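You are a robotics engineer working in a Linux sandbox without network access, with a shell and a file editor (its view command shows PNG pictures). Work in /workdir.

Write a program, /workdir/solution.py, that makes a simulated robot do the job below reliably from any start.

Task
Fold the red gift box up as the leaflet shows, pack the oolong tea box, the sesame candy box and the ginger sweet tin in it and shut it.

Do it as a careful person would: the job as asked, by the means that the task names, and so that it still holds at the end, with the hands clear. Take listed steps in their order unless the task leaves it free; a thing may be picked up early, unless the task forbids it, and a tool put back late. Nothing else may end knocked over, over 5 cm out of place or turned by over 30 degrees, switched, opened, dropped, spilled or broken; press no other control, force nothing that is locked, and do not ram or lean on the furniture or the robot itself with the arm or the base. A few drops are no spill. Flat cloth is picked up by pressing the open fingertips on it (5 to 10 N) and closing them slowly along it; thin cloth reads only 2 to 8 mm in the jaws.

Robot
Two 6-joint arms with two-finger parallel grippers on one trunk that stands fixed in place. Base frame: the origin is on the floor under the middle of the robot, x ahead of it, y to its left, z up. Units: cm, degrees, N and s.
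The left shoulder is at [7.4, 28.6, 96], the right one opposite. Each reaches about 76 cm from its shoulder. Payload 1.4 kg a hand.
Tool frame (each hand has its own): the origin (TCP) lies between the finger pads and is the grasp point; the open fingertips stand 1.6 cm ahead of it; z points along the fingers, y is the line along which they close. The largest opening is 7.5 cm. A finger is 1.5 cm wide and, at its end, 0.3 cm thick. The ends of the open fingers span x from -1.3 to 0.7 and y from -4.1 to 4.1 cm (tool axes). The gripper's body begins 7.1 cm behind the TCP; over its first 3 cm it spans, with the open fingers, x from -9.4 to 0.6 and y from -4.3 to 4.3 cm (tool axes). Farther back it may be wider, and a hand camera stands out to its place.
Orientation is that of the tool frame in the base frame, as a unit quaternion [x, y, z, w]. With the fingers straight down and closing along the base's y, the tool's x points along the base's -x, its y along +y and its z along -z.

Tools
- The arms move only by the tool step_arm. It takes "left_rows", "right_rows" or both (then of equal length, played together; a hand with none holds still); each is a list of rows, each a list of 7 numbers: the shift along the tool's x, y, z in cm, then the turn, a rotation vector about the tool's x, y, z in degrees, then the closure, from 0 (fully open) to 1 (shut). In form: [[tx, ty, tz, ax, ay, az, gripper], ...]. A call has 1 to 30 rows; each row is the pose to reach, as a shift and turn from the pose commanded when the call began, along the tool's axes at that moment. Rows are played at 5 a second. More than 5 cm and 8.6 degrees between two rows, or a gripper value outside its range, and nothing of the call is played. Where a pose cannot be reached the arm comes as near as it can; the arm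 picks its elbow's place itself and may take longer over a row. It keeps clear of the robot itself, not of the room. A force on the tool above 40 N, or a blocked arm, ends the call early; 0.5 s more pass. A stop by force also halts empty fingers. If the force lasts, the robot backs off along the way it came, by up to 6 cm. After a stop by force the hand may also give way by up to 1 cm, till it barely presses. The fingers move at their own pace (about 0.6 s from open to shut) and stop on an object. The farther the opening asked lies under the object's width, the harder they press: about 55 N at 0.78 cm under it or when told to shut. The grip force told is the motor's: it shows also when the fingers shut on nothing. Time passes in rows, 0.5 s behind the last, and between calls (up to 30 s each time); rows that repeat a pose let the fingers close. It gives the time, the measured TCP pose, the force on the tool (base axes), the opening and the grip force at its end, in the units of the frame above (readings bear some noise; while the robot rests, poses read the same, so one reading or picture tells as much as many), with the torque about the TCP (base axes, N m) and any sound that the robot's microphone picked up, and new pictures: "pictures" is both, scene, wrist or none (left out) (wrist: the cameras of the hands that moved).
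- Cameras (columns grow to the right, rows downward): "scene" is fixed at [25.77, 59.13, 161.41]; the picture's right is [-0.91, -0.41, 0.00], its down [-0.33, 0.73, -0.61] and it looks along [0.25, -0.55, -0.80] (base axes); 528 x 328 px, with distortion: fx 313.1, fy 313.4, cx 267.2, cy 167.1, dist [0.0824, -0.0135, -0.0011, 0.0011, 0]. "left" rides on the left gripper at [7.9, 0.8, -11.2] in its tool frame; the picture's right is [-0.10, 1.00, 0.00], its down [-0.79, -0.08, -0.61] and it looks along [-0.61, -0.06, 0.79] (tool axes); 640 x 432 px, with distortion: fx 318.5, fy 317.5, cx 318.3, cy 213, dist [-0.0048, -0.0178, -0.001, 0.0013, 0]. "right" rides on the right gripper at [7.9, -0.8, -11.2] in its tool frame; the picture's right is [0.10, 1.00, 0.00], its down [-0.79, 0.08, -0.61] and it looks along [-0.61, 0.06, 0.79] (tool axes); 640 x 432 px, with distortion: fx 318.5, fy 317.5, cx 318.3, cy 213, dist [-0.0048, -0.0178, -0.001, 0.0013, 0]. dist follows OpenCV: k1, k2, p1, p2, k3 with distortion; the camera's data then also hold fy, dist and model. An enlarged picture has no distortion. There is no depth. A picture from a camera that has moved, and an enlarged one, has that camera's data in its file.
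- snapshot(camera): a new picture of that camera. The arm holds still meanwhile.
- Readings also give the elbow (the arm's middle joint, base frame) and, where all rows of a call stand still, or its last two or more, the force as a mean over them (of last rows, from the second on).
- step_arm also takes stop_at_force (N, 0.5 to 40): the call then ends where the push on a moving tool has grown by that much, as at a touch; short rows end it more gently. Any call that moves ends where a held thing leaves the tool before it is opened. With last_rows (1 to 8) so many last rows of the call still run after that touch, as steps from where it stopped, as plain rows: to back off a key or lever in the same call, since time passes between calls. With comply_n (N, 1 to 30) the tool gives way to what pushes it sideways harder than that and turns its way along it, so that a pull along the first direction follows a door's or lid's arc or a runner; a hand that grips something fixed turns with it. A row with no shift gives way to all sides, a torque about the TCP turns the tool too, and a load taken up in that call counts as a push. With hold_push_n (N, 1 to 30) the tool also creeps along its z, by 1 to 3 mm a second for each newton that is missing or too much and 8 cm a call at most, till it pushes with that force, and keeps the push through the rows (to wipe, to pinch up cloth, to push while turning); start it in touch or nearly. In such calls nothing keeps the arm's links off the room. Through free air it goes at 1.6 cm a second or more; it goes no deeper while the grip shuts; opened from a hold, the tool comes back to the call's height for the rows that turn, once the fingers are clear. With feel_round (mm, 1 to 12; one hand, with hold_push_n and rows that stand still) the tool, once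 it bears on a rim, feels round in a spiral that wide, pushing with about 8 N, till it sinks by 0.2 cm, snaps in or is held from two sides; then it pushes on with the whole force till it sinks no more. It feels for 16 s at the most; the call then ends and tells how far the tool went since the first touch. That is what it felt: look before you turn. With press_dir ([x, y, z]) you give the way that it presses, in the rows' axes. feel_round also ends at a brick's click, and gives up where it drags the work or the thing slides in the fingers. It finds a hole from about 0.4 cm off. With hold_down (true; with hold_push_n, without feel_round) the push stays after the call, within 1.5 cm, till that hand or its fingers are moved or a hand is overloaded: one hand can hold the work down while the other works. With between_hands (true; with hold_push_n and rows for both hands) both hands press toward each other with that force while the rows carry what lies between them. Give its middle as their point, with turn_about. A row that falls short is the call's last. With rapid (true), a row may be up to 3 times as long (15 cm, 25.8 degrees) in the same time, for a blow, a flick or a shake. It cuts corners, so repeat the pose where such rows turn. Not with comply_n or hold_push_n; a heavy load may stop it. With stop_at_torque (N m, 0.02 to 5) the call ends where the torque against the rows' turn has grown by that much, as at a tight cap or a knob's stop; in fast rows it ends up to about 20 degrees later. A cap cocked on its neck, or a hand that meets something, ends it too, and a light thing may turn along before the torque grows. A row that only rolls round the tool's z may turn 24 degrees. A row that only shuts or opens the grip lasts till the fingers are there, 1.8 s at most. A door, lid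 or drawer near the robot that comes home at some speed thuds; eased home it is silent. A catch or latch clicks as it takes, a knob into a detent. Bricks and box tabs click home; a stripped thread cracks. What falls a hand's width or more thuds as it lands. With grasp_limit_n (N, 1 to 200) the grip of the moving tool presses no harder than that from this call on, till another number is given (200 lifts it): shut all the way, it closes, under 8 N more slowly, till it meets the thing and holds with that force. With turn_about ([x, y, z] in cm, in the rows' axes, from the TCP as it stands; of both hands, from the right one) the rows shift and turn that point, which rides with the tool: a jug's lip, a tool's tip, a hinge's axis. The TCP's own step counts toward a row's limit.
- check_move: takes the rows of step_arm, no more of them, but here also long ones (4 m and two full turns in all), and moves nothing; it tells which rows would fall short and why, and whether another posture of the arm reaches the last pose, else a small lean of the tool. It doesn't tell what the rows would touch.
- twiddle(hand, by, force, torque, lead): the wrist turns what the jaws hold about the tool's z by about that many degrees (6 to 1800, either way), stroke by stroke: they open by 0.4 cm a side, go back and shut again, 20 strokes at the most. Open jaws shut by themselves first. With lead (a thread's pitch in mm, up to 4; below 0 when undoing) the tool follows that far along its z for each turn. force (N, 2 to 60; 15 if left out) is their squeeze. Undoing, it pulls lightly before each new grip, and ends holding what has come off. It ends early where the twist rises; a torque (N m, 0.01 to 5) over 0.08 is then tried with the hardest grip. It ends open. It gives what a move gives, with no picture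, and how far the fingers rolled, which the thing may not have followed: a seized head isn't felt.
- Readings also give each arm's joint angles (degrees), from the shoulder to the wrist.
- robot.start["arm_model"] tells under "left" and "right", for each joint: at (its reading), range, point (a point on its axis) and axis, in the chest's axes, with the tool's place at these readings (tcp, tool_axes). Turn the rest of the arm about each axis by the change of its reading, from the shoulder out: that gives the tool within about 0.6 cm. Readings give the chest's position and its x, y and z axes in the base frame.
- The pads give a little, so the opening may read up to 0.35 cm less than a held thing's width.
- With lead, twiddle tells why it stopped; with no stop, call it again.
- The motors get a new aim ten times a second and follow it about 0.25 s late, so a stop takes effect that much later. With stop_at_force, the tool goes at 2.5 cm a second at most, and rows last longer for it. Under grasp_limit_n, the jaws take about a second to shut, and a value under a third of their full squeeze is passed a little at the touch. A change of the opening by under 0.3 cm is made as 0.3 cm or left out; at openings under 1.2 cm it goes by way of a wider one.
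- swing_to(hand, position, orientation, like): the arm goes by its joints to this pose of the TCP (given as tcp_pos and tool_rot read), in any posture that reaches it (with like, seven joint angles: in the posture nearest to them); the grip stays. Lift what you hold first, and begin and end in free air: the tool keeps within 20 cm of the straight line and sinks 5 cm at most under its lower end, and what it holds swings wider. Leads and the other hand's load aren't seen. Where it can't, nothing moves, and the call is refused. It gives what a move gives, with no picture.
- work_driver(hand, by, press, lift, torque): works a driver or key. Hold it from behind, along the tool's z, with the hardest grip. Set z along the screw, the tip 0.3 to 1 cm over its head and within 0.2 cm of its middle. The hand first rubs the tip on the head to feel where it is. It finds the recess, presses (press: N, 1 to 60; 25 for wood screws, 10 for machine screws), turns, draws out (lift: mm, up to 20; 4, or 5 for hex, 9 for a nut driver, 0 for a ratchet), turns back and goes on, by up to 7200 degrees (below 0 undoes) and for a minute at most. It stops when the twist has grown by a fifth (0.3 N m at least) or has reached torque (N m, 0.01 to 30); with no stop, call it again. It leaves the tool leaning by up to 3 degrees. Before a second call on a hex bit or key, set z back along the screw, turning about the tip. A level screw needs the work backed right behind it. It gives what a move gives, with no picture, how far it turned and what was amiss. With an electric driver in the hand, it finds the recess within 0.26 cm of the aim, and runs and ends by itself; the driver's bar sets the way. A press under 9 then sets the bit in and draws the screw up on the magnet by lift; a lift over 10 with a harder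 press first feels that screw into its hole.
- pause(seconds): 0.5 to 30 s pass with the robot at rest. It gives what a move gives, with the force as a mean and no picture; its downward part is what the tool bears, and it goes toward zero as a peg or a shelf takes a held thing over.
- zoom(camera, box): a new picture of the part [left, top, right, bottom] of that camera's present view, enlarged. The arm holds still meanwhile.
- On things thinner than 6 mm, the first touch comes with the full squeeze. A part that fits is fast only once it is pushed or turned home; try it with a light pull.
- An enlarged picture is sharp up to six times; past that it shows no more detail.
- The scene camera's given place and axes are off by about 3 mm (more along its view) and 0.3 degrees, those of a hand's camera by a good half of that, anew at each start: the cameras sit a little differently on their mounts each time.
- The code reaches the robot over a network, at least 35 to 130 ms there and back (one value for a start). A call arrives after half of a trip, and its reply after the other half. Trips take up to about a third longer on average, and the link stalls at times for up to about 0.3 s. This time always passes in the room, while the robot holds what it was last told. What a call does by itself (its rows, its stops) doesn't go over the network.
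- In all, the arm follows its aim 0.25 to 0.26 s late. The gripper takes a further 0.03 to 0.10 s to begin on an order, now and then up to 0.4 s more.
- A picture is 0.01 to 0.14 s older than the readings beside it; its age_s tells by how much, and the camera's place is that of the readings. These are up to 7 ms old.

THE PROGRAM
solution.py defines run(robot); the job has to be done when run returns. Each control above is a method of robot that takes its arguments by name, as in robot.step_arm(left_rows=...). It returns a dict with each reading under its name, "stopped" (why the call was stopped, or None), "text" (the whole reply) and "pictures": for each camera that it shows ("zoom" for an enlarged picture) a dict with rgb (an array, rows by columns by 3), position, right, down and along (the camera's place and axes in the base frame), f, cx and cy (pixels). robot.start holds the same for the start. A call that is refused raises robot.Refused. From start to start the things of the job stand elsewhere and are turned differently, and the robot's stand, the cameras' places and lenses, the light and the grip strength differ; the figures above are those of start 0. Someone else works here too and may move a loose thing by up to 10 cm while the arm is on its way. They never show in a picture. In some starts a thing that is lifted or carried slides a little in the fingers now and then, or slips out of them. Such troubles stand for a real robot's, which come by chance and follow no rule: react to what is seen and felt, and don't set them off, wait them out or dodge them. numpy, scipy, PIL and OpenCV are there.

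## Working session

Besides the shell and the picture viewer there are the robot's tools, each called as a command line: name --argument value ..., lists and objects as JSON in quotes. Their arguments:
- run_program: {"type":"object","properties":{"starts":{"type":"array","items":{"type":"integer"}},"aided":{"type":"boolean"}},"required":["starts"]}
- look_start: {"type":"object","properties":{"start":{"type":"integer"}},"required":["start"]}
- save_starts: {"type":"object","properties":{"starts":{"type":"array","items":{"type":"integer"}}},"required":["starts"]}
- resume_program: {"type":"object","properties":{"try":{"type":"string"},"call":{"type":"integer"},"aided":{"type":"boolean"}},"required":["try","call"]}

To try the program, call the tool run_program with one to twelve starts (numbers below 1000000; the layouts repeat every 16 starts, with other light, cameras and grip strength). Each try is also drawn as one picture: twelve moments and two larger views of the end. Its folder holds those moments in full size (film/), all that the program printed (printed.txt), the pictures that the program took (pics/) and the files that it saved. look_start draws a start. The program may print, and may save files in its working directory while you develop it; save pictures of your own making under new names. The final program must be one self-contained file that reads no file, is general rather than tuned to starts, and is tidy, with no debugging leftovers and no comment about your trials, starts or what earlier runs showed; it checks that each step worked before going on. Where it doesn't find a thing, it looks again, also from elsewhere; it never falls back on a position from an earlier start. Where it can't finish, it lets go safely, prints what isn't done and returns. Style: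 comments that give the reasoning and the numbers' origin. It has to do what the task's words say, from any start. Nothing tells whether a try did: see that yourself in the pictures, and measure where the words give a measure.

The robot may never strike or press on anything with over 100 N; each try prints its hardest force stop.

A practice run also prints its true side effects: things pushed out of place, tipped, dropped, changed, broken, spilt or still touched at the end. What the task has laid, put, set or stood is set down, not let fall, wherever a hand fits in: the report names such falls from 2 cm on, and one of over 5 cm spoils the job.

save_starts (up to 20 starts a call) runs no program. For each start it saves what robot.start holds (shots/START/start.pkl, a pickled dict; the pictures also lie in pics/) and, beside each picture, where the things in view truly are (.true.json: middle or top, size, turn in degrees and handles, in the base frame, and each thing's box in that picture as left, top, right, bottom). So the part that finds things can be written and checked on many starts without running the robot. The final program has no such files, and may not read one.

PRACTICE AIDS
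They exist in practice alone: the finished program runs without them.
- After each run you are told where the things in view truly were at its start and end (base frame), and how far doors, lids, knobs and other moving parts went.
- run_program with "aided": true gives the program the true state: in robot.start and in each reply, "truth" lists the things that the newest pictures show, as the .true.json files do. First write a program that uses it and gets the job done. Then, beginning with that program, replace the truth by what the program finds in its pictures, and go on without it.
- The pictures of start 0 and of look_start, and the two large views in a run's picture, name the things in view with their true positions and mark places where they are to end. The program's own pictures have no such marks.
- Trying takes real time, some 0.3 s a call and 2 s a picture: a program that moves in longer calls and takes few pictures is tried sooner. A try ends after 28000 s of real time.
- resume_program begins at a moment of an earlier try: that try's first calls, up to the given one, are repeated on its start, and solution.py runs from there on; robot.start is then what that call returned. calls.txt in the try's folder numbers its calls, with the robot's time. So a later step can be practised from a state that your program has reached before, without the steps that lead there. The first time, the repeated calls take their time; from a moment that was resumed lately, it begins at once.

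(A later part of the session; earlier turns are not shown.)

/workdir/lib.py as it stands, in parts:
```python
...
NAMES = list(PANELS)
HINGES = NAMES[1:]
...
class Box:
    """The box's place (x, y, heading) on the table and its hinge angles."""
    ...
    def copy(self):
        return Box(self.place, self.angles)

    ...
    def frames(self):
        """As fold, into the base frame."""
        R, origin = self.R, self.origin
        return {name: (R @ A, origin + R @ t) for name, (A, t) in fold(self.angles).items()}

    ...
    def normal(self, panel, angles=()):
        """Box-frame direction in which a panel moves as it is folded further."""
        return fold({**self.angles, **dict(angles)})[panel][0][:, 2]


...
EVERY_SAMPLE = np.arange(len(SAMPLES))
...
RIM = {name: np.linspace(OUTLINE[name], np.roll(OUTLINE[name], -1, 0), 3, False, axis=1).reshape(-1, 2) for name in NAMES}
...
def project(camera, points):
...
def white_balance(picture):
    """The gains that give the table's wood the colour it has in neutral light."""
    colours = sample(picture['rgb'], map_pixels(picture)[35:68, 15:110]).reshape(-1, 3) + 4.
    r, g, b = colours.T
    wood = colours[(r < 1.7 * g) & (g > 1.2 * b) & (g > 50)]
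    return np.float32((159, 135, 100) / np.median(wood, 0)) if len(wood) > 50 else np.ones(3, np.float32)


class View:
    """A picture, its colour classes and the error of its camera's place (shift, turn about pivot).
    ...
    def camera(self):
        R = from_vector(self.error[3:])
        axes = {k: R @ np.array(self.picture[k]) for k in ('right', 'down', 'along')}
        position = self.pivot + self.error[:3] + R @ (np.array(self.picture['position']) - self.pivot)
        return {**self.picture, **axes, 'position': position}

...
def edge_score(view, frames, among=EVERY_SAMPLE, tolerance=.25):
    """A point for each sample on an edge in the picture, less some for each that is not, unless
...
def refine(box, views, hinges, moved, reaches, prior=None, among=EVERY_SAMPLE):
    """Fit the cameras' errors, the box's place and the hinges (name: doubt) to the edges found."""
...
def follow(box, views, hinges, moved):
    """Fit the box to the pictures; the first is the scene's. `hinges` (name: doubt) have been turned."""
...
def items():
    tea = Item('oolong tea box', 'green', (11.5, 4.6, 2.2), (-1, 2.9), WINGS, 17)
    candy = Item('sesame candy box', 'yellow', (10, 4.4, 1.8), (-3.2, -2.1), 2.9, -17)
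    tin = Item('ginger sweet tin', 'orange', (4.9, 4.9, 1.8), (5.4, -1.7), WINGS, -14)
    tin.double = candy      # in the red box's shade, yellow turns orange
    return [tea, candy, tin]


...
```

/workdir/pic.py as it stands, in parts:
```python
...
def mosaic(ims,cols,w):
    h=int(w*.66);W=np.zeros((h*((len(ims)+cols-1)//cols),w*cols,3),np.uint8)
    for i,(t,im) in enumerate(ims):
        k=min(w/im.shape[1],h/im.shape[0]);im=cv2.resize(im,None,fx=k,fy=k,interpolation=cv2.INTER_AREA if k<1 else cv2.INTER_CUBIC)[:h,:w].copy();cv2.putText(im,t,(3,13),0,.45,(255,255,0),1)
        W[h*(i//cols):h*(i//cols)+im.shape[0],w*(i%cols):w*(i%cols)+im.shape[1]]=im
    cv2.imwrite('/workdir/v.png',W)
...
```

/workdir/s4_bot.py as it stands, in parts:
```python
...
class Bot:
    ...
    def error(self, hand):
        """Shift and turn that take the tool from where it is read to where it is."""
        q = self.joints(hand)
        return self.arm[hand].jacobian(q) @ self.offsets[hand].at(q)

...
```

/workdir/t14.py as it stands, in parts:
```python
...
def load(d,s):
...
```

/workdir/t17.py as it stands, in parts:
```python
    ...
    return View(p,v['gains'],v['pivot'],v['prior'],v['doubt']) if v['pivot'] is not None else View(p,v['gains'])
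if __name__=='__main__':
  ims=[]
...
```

```bash
cd /workdir && cat s3_see.py | sed -n '/^class View/,/^def follow/p' | grep -v '^$' | head -330
```

```text
class View:
    """A picture, its colour classes and the error of its camera's place (shift, turn about pivot).
    Classes go by the logarithms of red/green and green/blue, which shade leaves unchanged:
    wood reads (0.17, 0.3), the red card (0.9, 0.1) and the arms (0, 0).
    """
    def __init__(self, picture, gains, pivot=None, error=(0,) * 6, doubt=(1e-3, 1e-3)):
        self.picture, self.hits = picture, 0
        self.pivot = np.array(picture['position'] if pivot is None else pivot, float)
        self.error, self.prior, self.doubt = np.array(error, float), np.array(error, float), np.repeat(doubt, 3)
        r, g, b = cv2.split((cv2.GaussianBlur(picture['rgb'].astype(np.float32), (0, 0), .6) + 4) * gains)
        self.rg, self.gb = np.log(r / g), np.log(g / b)
        self.red = np.float32((self.rg > .62) & (self.gb < .35 + .3 * (self.rg - .62)))
        self.pale = np.float32((self.rg < .5) & (self.gb > .16) & (g > 38))     # wood, or cut card
        self.wood = np.float32((np.abs(self.rg - .2) < .11) & (np.abs(self.gb - .36) < .13) & (g > 50))
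        self.level = g - .42 * r        # about 0 on red card, however it is lit
        self.grey = np.float32((np.hypot(self.rg, self.gb) < .2) | (self.rg < .5) & (g < 45))     # the arms
        self.evidence = None
    def colour(self, name):
        rg, gb = self.rg, self.gb
        return np.float32({'green': (rg < -.2) & (gb > .1), 'yellow': (gb > .72) & (rg > 0) & (rg < .48),
                           'pink': (rg > .28) & (rg < .6) & (gb > .1) & (gb < .45),
                           'orange': (rg > .48) & (gb > .44 + .4 * np.maximum(rg - .62, 0))}[name])
    def from_above(self, image, height=0):
        return sample(image, map_pixels(self.camera(), height))
    def camera(self):
        R = from_vector(self.error[3:])
        axes = {k: R @ np.array(self.picture[k]) for k in ('right', 'down', 'along')}
        position = self.pivot + self.error[:3] + R @ (np.array(self.picture['position']) - self.pivot)
        return {**self.picture, **axes, 'position': position}
    def painted(self, frames, names):
        """Where these panels are, in a picture a quarter as wide."""
        camera, mask = self.camera(), np.zeros(np.array(self.red.shape) // 4, np.uint8)
        rims = [RIM[name] @ frames[name][0][:, :2].T + frames[name][1] for name in names]
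        points = np.vstack(rims)
        pixels = np.int32(4 * project(camera, points).clip(-3000, 3000) - 6)
        ahead, ends = (points - camera['position']) @ camera['along'] > 2, np.cumsum([len(rim) for rim in rims])
        for u, kept in zip(np.split(pixels, ends[:-1]), np.split(ahead, ends[:-1])):
            if kept.sum() > 2:
                cv2.fillConvexPoly(mask, u[kept], 1, shift=4)
        return mask
    def weigh(self, box):
        """Each quarter-size pixel's say on whether card is there, in square cm: red for, and other
        colours against, but for the arms, the lid's print and the things to pack, which hide card.
        Beyond the table there is red furniture."""
        camera, (height, width) = self.camera(), np.array(self.red.shape) // 4
        bright = cv2.dilate(np.float32((self.gb > .65) | (self.rg < -.25)), np.ones((5, 5), np.uint8))
        red, cover = (cv2.resize(image[:4 * height, :4 * width], (width, height), interpolation=cv2.INTER_AREA)
                      for image in (self.red, np.maximum(self.grey, bright)))
        v, u = 4 * np.mgrid[:height, :width][..., None] + 1.5
        rays = camera['along'] + ((u - camera['cx']) * camera['right'] + (v - camera['cy']) * camera['down']) / camera['f']
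        x, y, _ = (camera['position'] + rays * (TABLE - camera['position'][2]) / np.minimum(rays[..., 2:], -1e-3)).T
        on_table = ((x < 74) & (y > -49) & (y < 70) & (x > 10)).T
        area = (4 * np.linalg.norm(box.origin - camera['position']) / camera['f']) ** 2
        self.evidence = np.float32(area * (red * on_table - np.maximum(1 - red - cover, 0)))
def best_match(inside, around, polygons, turns):
    """The place (x, y, heading) on the map at which the polygons cover most of `inside` and a
    2 cm rim round them most of `around`, and that sum for each square cm of the polygons."""
    best = (None, -np.inf)
    for turn in turns:
        shape = np.zeros((320, 320), np.uint8)      # drawn four times finer than the map
        for polygon in polygons:
            cv2.fillConvexPoly(shape, np.int32(4 * (polygon @ rot_z(turn)[1::-1, :2].T) + 162), 1)
        shape, wider = (cv2.resize(np.float32(image), (80, 80), interpolation=cv2.INTER_AREA)
                        for image in (shape, cv2.dilate(shape, np.ones((17, 17), np.uint8))))
        score = sum(cv2.filter2D(np.float32(image), -1, kernel, borderType=cv2.BORDER_CONSTANT)
                    for image, kernel in ((inside, shape), (around, wider - shape)))
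        score = score[15:70] / shape.sum()          # beyond x = 70 stands the leaflet
        i, j = np.unravel_index(score.argmax(), score.shape)
        if score[i, j] > best[1]:
            best = vec(*MAP[15 + i, j], turn), score[i, j]
    return best
def visible(frames, camera, shape, among=EVERY_SAMPLE):
    """The samples that should show as an edge of red: their numbers, places, pixels and normals."""
    middle, out, up = border_points(frames, among)
    eye = camera['position']
    up = up * np.sign(((eye - middle) * up).sum(1))[:, None]
    P = middle + HALF_CARD * up
    distance = np.linalg.norm(eye - P, axis=1)
    ray = (eye - P) / distance[:, None]
    u, along, beyond = project(camera, np.array([P, P + .05 * np.cross(up, out), P + .05 * out]))
    n = (along - u) @ ((0, -1), (1, 0)) / (np.linalg.norm(along - u, axis=1)[:, None] + 1e-9)
    n *= np.sign(((beyond - u) * n).sum(1))[:, None]
    i = np.flatnonzero(((P - eye) @ camera['along'] > 4) & (u > 4).all(1) & (u < np.array(shape[1::-1]) - 5).all(1)
                       & ((ray * up).sum(1) > .13))
    pixel, across = distance[i] / camera['f'], n[i, :1] * camera['right'] + n[i, 1:] * camera['down']
    inside = ray_hits(frames, eye, P[i] - 2.5 * pixel[:, None] * across)
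    inside[SAMPLE_PANEL[among[i]], np.arange(len(i))] = np.inf
    cut_face = 2 * HALF_CARD * np.abs((up[i] * across).sum(1)) * ((ray[i] * out[i]).sum(1) > 0)
    outside = ray_hits(frames, eye, P[i] + (cut_face + .1 + 2 * pixel)[:, None] * across).min(0)
    kind = SAMPLE_KIND[among[i]]
    shows_cut = (kind == 2) | (kind == 1) & (cut_face > 1.5 * pixel)
    i = i[(inside.min(0) > 1) & (np.isinf(outside) | shows_cut & (outside > 1))]
    return among[i], P[i], u[i], n[i]
def find_edges(view, u, n, reach):
    """Along each normal, how many pixels away red card gives way to wood or to a pale cut edge."""
    s = np.arange(-reach - 3, reach + 3.01, .5)
    line = u[:, None] + n[:, None] * s[None, :, None]
    level, red, pale = (sample(image, line) for image in (view.level, view.red, view.pale))
    pale_beyond = np.maximum(np.maximum(pale[:, 12:], pale[:, 10:-2]), pale[:, 8:-4])
    rise = (level[:, 7:-5] - level[:, 5:-7]) * ((red[:, :-12] > .5) & (pale_beyond > .5))
    s = s[6:-6]
    best = ((.9 * np.minimum(rise, 25) + .1 * rise) * (1 - .5 * np.abs(s) / reach)).argmax(1)
    weight = np.maximum(rise, 0) ** 2 * (np.abs(s - s[best, None]) <= 1.01)
    return (weight * s).sum(1) / (weight.sum(1) + 1e-9), rise[np.arange(len(u)), best] > 5
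def edge_score(view, frames, among=EVERY_SAMPLE, tolerance=.25):
    """A point for each sample on an edge in the picture, less some for each that is not, unless
    an arm covers the spot."""
    camera = view.camera()
    i, P, u, n = visible(frames, camera, view.red.shape, among)
    if not len(i):
        return 0
    width = np.clip(tolerance * camera['f'] / np.linalg.norm(P - camera['position'], axis=1), 1.5, 5)
    off, found = find_edges(view, u, n, 8)
    hidden = sample(view.grey, u[:, None] + n[:, None] * vec(-4, 0, 4)[:, None]).max(1)
    return np.where(found, 1.4 * np.exp(-.5 * (off / width) ** 2) - .4, -.4 * (1 - hidden)).sum()
def refine(box, views, hinges, moved, reaches, prior=None, among=EVERY_SAMPLE):
    """Fit the cameras' errors, the box's place and the hinges (name: doubt) to the edges found."""
    def state(b):
        return np.r_[b.place, [b.angles[name] for name in hinges]]
    prior, count = state(prior or box), 3 + len(hinges)
    doubt = np.r_[moved, moved, 3 * moved, list(hinges.values()), np.concatenate([v.doubt for v in views])]
    for reach in reaches:
        frames, rows, offsets = box.frames(), [], []
        for m, view in enumerate(views):
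            camera = view.camera()
            i, P, u, n = visible(frames, camera, view.red.shape, among)
            view.hits = 0
            if not len(i):
                continue
            off, found = find_edges(view, u, n, reach)
            i, P, n, off = i[found], P[found], n[found], off[found]
            view.hits = int((np.abs(off) < 1.5).sum())
            d = P - camera['position']
            z = d @ camera['along']
            across = n[:, :1] * camera['right'] + n[:, 1:] * camera['down']
            slope = camera['f'] / z[:, None] * (across - ((across * d).sum(1) / z)[:, None] * camera['along'])
            J = np.zeros((len(i), len(doubt)))
            J[:, :2], J[:, 2] = slope[:, :2], np.radians(np.cross(P - box.origin, slope)[:, 2])
            for j, name in enumerate(hinges):
                parent, point, axis = PANELS[name][:3]
                R, t = frames[parent]
                J[:, 3 + j] = np.radians(np.cross(P - t - R @ vec(*point, 0), slope) @ (R @ axis)) * TURNS_WITH[name][i]
            turning = np.radians(np.cross(P - view.pivot - view.error[:3], slope))
            J[:, count + 6 * m:count + 6 * m + 6] = -np.c_[slope, turning]
            # An edge is good to 1.5 pixels and the model to 1.5 mm; creases are less sharp.
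            weight = np.where(SAMPLE_KIND[i] > 0, 1, .5) / np.hypot(1.5, .15 * camera['f'] / z)
            rows.append(J * weight[:, None])
            offsets.append(off * weight)
        if not rows:
            return
        J, off = np.vstack(rows), np.concatenate(offsets)
        strayed = np.r_[state(box) - prior, np.concatenate([v.error - v.prior for v in views])]
        step = np.zeros(len(doubt))
        for scale in (reach / 4, reach / 7, reach / 10):
            trust = 1 / (1 + ((off - J @ step) / max(scale, .4)) ** 2)
            step = np.linalg.solve(J.T @ (J * trust[:, None]) + np.diag(doubt ** -2.),
                                   J.T @ (trust * off) - strayed / doubt ** 2)
        box.place += step[:3]
        for name, change in zip(hinges, step[3:]):
            box.angles[name] += change
        for view, change in zip(views, step[count:].reshape(-1, 6)):
            view.error += change
def locked(box):
    """Once both side walls have clicked in, the four walls stand square."""
    square = all(box.angles[hand + ' wall top'] > 80 for hand in END)
    return {name: 90 for name in ('front wall', 'back wall', 'left outer wall', 'right outer wall') if square}
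def creeping(box, doubt, names=HINGES):
    """Folded card never keeps its angle exactly."""
    return {name: doubt for name in names if abs(box.angles.get(name, 0)) > 3 and name not in locked(box)}
def settle(box, views, moved, names=NAMES, elsewhere=()):
    """Fit the box's place and the cameras' errors to these panels. A wide search can fasten on
    wrong edges, so what it finds counts only if it explains more of the pictures than a narrow one."""
    among = np.flatnonzero(np.isin(SAMPLE_PANEL, [NAMES.index(name) for name in names]))
    errors, hinges, tried = [view.error.copy() for view in views], creeping(box, 2, names), []
    narrow, wide = (8, 5, 3, 3), (32, 20, 12, 7, 4, 3)
    for place, reaches in ((box.place, narrow), (box.place, wide), *[(place, wide[1:]) for place in elsewhere]):
        trial = Box(place, box.angles)
        for view, error in zip(views, errors):
            view.error = error.copy()
        refine(trial, views, hinges, moved, reaches, among=among)
        strayed = np.concatenate([(view.error - view.prior) / view.doubt for view in views]
                                 + [[(trial.angles[name] - box.angles[name]) / 4 for name in hinges]])
        score = sum(edge_score(view, trial.frames(), among, .1) for view in views) - 3 * strayed @ strayed
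        score -= 5 * np.log1p((((trial.place - box.place) / (1, 1, 3) / max(moved, 1)) ** 2).sum())
        tried.append((score, trial, [(view.error, view.hits) for view in views]))
    _, best, fits = max(tried, key=lambda t: t[0])
    box.place, box.angles = best.place, best.angles
    for view, fit in zip(views, fits):
        view.error, view.hits = fit
def register(box, view):
    settle(box.copy(), [view], 1e-3)
def other_places(box, view, still):
    """If panels that have not been turned lie where the picture shows none, the box may have been
    moved: gives the place at which its outline suits the picture better, if there is one."""
    def cost(place):
        return -(view.evidence * view.painted(Box(place, box.angles).frames(), NAMES)).sum()
    missing = -(view.evidence * view.painted(box.frames(), still)).clip(None, 0).sum()
    if missing < 6:
        return []
    axes = np.diag([1, 1, 3])
    starts = [box.place] + [box.place + (7 * cos(a), 7 * sin(a), 0) for a in range(0, 360, 60) if missing > 20]
    best = min((descend(cost, start, axes, (3, 1.5)) for start in starts), key=cost)
    best = descend(cost, best, axes, (.8, .4))
    return [best] if cost(best) < cost(box.place) - 8 else []
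def scan(box, views, axis, guess, doubts, spread):
    """Turn hinges together (name: share) to where outline and edges suit the pictures best."""
    name = next(iter(axis))
    moving, frames = hung_on(name), box.frames()
    among = np.flatnonzero(TURNS_WITH[name])
    stride = 1 + len(among) // 150
    open_to = [view.evidence * (1 - view.painted(frames, [x for x in NAMES if x not in moving])) for view in views]
    def score(turn):
        angles = {x: box.angles[x] + share * turn for x, share in axis.items()}
        frames = Box(box.place, {**box.angles, **angles}).frames()
        return (sum(1.5 * (free * view.painted(frames, moving)).sum() + stride * edge_score(view, frames, among[::stride])
                    for view, free in zip(views, open_to))
                - 4 * sum(np.log1p(((angle - guess[x]) / doubts[x]) ** 2) for x, angle in angles.items()))
    def possible(x, angle):
        # A panel laid flat on its neighbour would not show, so it would suit any picture.
        highest = min(95 if x == 'lid' else 170, guess[x] + (25 if PANELS[x][0] == 'lid' else 40 if x in ('front wall', 'back wall') else 170))
        return (-75 if 'ear' in x or x in ('lid', 'tuck flap') else -30 if 'wing' in x else -8) < angle < highest
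    turns = [turn for turn in np.arange(-(spread // 4), spread // 4 + 1) * 4
             if turn == 0 or all(possible(x, box.angles[x] + share * turn) for x, share in axis.items())]
    best = max(turns, key=score)
    best = max(best + vec(0, -2, -1, 1, 2), key=score)
    for x, share in axis.items():
        box.angles[x] += share * best
def follow(box, views, hinges, moved):
```

```bash
cd /workdir && python3 - <<'E'
import cv2,glob,json,numpy as np
from pic import mosaic
ims=[]
for s in range(141,153):
    d=f'runs/094_start{s}/pics/'
    fs=sorted([(int(f.split('/')[-1].split('_')[0]),f) for f in glob.glob(d+'*_left.png')])
    f='runs/094_start146/pics/958_left.png' if s==146 else fs[-3][1]
    j=json.load(open(f[:-3]+'json'));print(s,f,j['position'],j['along'])
    ims.append((str(s),cv2.imread(f)))
mosaic(ims,4,400)
E
```

```text
141 runs/094_start141/pics/966_left.png [54.59, 22.32, 107.69] [0.0687, -0.9106, -0.4076]
142 runs/094_start142/pics/924_left.png [54.83, 25.13, 107.32] [0.0464, -0.9002, -0.4332]
143 runs/094_start143/pics/996_left.png [54.44, 23.96, 105.85] [0.0281, -0.9084, -0.4172]
144 runs/094_start144/pics/930_left.png [56.1, 23.17, 106.56] [0.0347, -0.92, -0.3905]
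145 runs/094_start145/pics/1059_left.png [55.79, 24.76, 106.47] [0.0685, -0.8887, -0.4534]
146 runs/094_start146/pics/958_left.png [56.35, 22.34, 103.75] [0.0784, -0.9081, -0.4114]
147 runs/094_start147/pics/913_left.png [55.15, 22.91, 107.08] [0.0607, -0.8957, -0.4405]
148 runs/094_start148/pics/997_left.png [56.52, 22.6, 106.06] [0.0577, -0.9075, -0.416]
149 runs/094_start149/pics/946_left.png [55.14, 24.19, 106.51] [0.019, -0.9013, -0.4329]
150 runs/094_start150/pics/867_left.png [54.63, 23.53, 106.31] [0.0462, -0.8943, -0.4453]
151 runs/094_start151/pics/971_left.png [55.55, 24.38, 106.57] [0.029, -0.9064, -0.4214]
152 runs/094_start152/pics/953_left.png [55.82, 23.72, 106.67] [0.0536, -0.9144, -0.4014]
```

View /workdir/v.png

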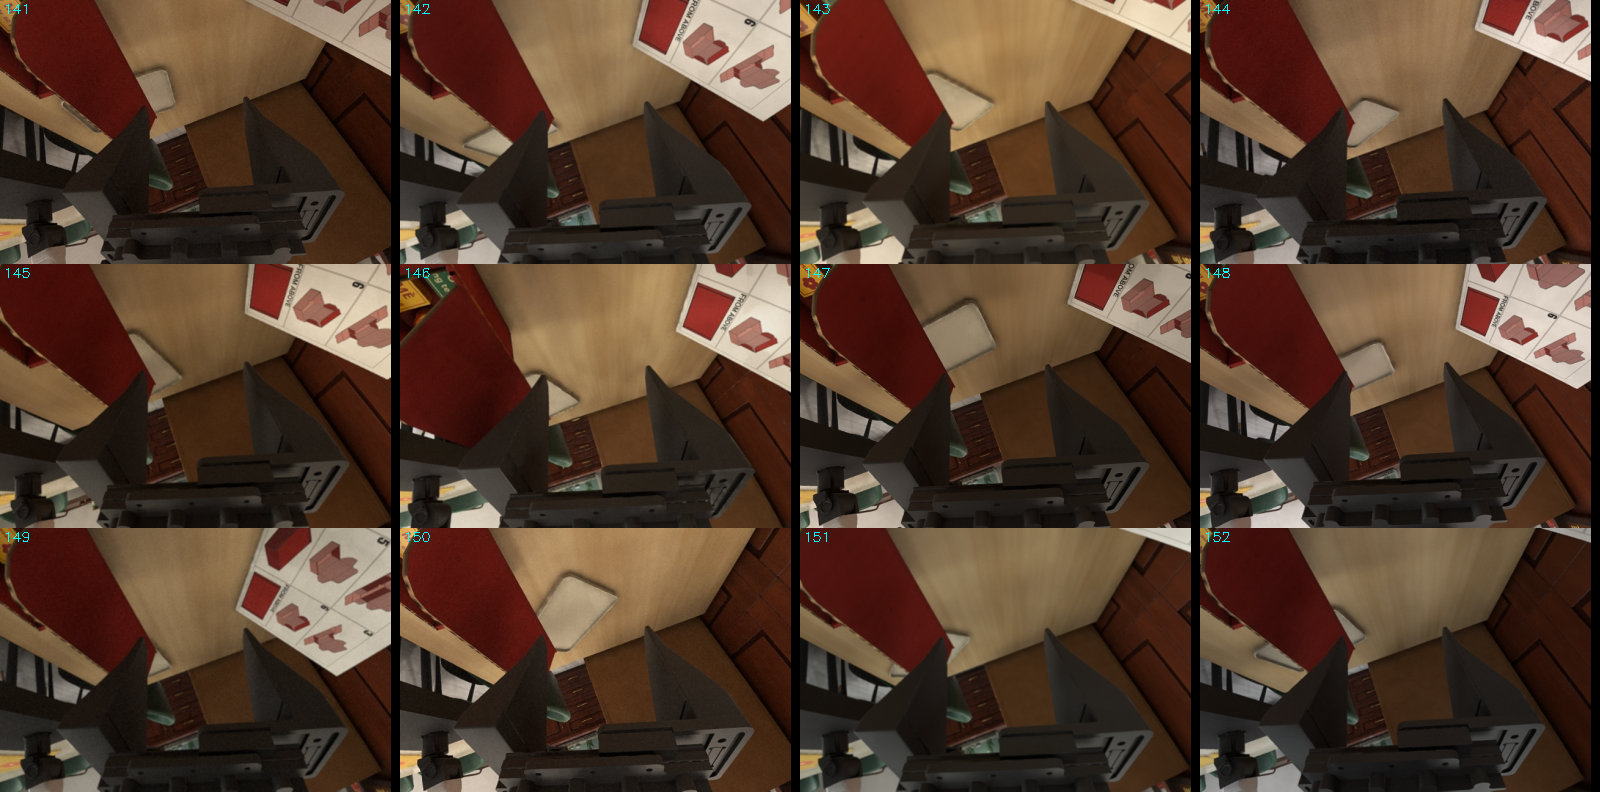

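```bash
cd /workdir && cat > t30.py <<'E'
import sys,cv2,glob,json,numpy as np
from lib import *
np.set_printoptions(precision=1,suppress=True,linewidth=200)
class Off:
    def __init__(s,run):
        s.d=f'runs/{run}/pics/';s.fs=dict(sorted((int(f.split('/')[-1].split('_')[0]),f) for f in glob.glob(s.d+'*.png') if not f.split('/')[-1].startswith('000')))
        s.g={}
        for c in('scene','left','right'):
            f=sorted(glob.glob(s.d+f'*_{c}.png'),key=lambda f:int(f.split('/')[-1].split('_')[0]))[0];s.g[c]=white_balance(s.pic(f))
        s.g['zoom']=s.g['scene']
    def pic(s,f):
        j=json.load(open(f[:-3]+'json'));p={k:np.array(v) if isinstance(v,list) else v for k,v in j.items()};p['rgb']=cv2.imread(f)[...,::-1].copy();return p
    def view(s,n,err=(0,)*6,doubt=(1,3)):
        f=s.fs[n];c=f.split('_')[-1][:-4];p=s.pic(f)
        if c in('zoom','scene'):return View(p,s.g[c])
        return View(p,s.g[c],p['position']+11*p['along'],err,doubt)
def draw(box,v):
    im=v.picture['rgb'][...,::-1].copy();fr=box.frames();cam=v.camera()
    for n in NAMES:
        P=RIM[n]@fr[n][0][:,:2].T+fr[n][1]
        if ((P-cam['position'])@cam['along']>2).all():cv2.polylines(im,[np.int32(project(cam,P))],True,(0,255,0),1)
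    return im
def made(place,**k):
    a={n:90 for n in HINGES};a.update({'lid':-10,'tuck flap':58});a.update({x.replace('_',' '):v for x,v in k.items()});return Box(place,a)
if __name__=='__main__':
    from pic import mosaic
    o=Off('094_start146');ims=[]
    for lid,tuck in((-8,58),(-20,75),(-22,58),(-10,80)):
        box=made((41,11,-92),lid=lid,tuck_flap=tuck);vs=[o.view(957),o.view(958)]
        follow(box,vs,{'lid':6,'tuck flap':6},1.)
        print(lid,tuck,box.place,{k:round(box.angles[k]) for k in HINGES if 'lid' in k or 'tuck' in k},[v.hits for v in vs],vs[1].error)
        ims+=[('',draw(box,v)) for v in vs]
    mosaic(ims,4,480)
E
python3 t30.py
```

```text
-8 58 [ 42.4  10.8 -95.2] {'lid': -19, 'tuck flap': 45, 'left lid wing': 88, 'right lid wing': 90} [124, 11] [ 0.   0.7 -0.3  0.1  1.  -1.2]
-20 75 [ 42.4  10.8 -95.1] {'lid': -18, 'tuck flap': 74, 'left lid wing': 88, 'right lid wing': 90} [115, 9] [ 0.5 -0.  -0.2  0.2  2.4 -0.6]
-22 58 [ 42.4  10.9 -95.1] {'lid': -17, 'tuck flap': 44, 'left lid wing': 88, 'right lid wing': 90} [127, 12] [ 0.4 -0.  -0.2  0.2  2.1 -0.5]
-10 80 [ 42.4  10.8 -95.3] {'lid': -20, 'tuck flap': 60, 'left lid wing': 89, 'right lid wing': 90} [119, 5] [ 0.1 -0.  -0.  -0.  -0.1 -0.2]
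```

View /workdir/v.png

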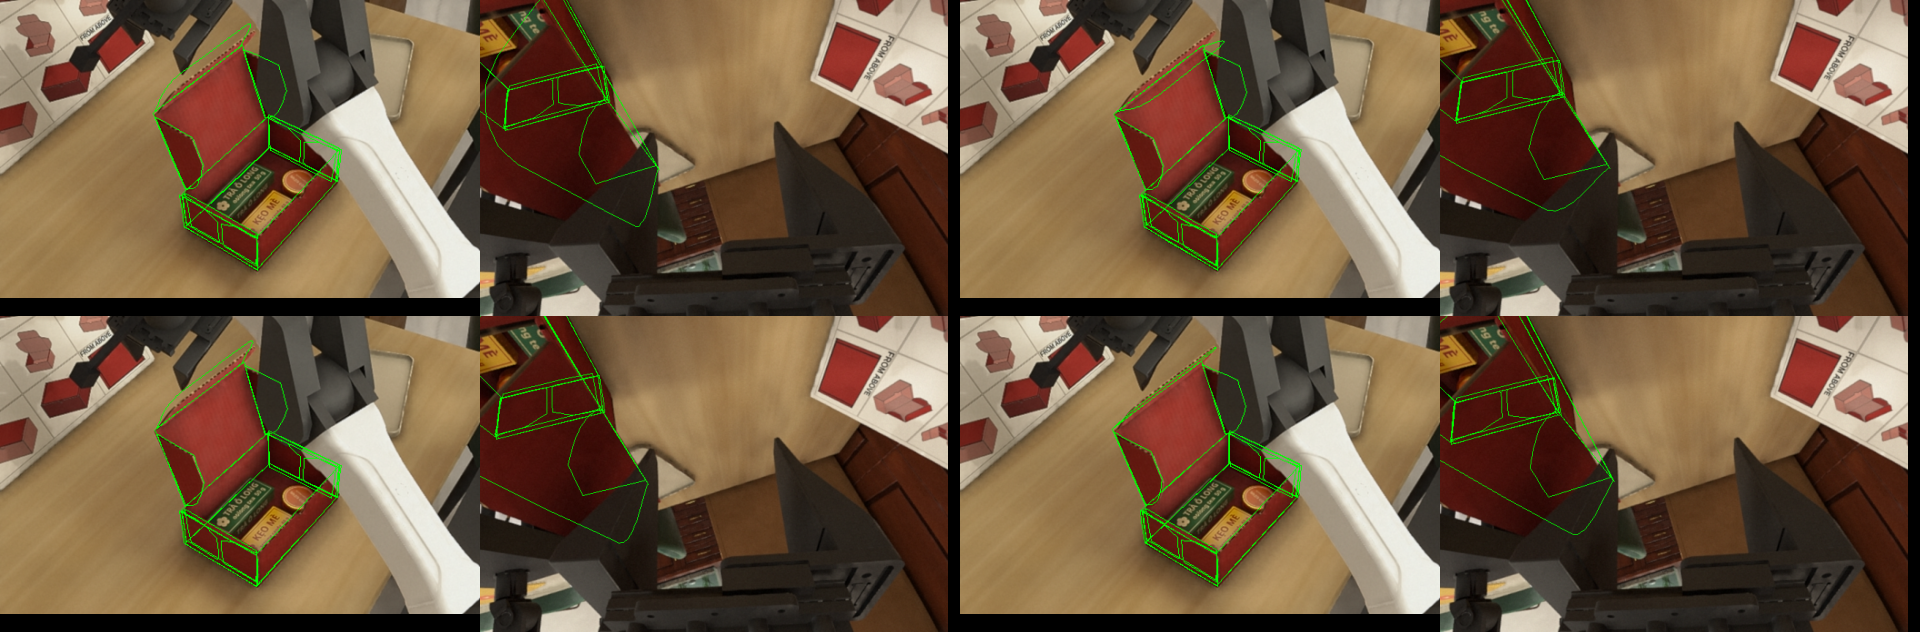

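```bash
cd /workdir && cat > t31.py <<'E'
from t30 import *
from pic import mosaic
o=Off('094_start146');ims=[]
box=made((42.4,10.8,-95.2),lid=-19,tuck_flap=52)
rng=np.random.default_rng(0)
def wide(box,n,tries=60):
    res=[]
    for i in range(tries):
        e=np.r_[rng.normal(0,1.2,3),rng.normal(0,4,3)]
        v=o.view(n,e,(1.5,5));v.prior[:]=0
        b=box.copy();refine(b,[v],{'tuck flap':8},1e-3,(32,20,12,7,4,3))
        res.append((edge_score(v,b.frames(),EVERY_SAMPLE,.1),v.hits,v.error.copy(),b,v))
    res.sort(key=lambda r:-r[0])
    for r in res[:3]:print(n,'%.0f'%r[0],r[1],r[2],round(r[3].angles['tuck flap']))
    return res[0]
r=wide(box,958);ims+=[('',draw(r[3],r[4]))]
for z,h in((939,940),(943,944)):
    b=made((42,12,-92),lid=-19,tuck_flap=52);v=o.view(z);follow(b,[v],{'lid':6,'tuck flap':6},2.);print(b.place,b.angles['lid'],b.angles['tuck flap'])
    r=wide(b,h,25);ims+=[('',draw(b,v)),('',draw(r[3],r[4]))]
mosaic(ims,3,620)
E
python3 t31.py; sed -n 8,36p s4_bot.py; sed -n 62,72p s4_bot.py
```

```text
958 18 22 [ 0.6  1.3 -1.3  1.9  2.4 -2.1] 52
958 18 23 [ 0.8  1.4 -1.   2.5  2.6 -2.5] 52
958 15 21 [ 0.7  1.4 -1.1  1.2  2.8 -1.5] 52
[ 45.4  11.5 -96.9] -21.36046488196797 53.948667370652664
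940 91 105 [ 1.1  1.3 -1.   1.7  3.3 -2.7] 53
940 91 104 [ 1.1  1.2 -1.   1.8  3.3 -2.6] 53
940 90 106 [ 1.1  1.3 -1.   1.7  3.3 -2.7] 53
[ 45.4  11.5 -96.6] -21.43157173123343 61.0
944 31 44 [ 1.   0.5 -0.5  0.5  1.8 -1.8] 57
944 31 46 [ 1.   0.5 -0.5  0.5  1.7 -1.7] 57
944 30 42 [ 1.   0.5 -0.6  0.4  1.7 -1.7] 57
    and play; the scene camera's error adds a fixed 0.5 cm. A Gaussian process sorts these out, so
    that the latest picture counts where it was taken and all the others further off.
    """

    def __init__(self, arm):
        self.arm, self.seen = arm, []

    def shared(self, q):
        """How much of the error at each sighting is found again at joint angles q (square degrees)."""
        return np.array([2 ** 2 + .6 ** 2 * np.exp(-np.linalg.norm(q - there) / 100) for there, _ in self.seen])

    def add(self, q, error):
        self.seen = self.seen[-39:] + [(q, error)]
        count, J = len(self.seen), np.array([self.arm.jacobian(there) for there, _ in self.seen])
        joints = np.array([self.shared(there) for there, _ in self.seen]) + .4 ** 2 * np.eye(count)
        K = np.einsum('ab,aij,bkj->aibk', joints, J, J) + np.diag([.5 ** 2] * 3 + [0] * 3)[:, None]
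        K = K.reshape(6 * count, -1) + np.diag(np.tile([.07 ** 2] * 3 + [.2 ** 2] * 3, count))
        weights = np.linalg.solve(K, np.concatenate([error for _, error in self.seen])).reshape(-1, 6)
        self.pulls, self.shift = np.einsum('aij,ai->aj', J, weights), .5 ** 2 * weights[:, :3].sum(0)

    def at(self, q):
        if not self.seen:
            return np.zeros(6)
        shares, J = self.shared(q), self.arm.jacobian(q)
        shares[-1] += .4 ** 2 * np.exp(-np.linalg.norm(q - self.seen[-1][0]) / 40)
        return shares @ self.pulls + J.T @ np.linalg.solve(J @ J.T + .002 * np.eye(6), (*self.shift, 0, 0, 0))


class Bot:
    def reading(self, hand):
        return np.array(self.now[hand + '_tcp_pos']), Rotation.from_quat(self.now[hand + '_tool_rot']).as_matrix()

    def error(self, hand):
        """Shift and turn that take the tool from where it is read to where it is."""
        q = self.joints(hand)
        return self.arm[hand].jacobian(q) @ self.offsets[hand].at(q)

    def pose(self, hand):
        (p, R), error = self.reading(hand), self.error(hand)
        return p + error[:3], from_vector(error[3:]) @ R
```

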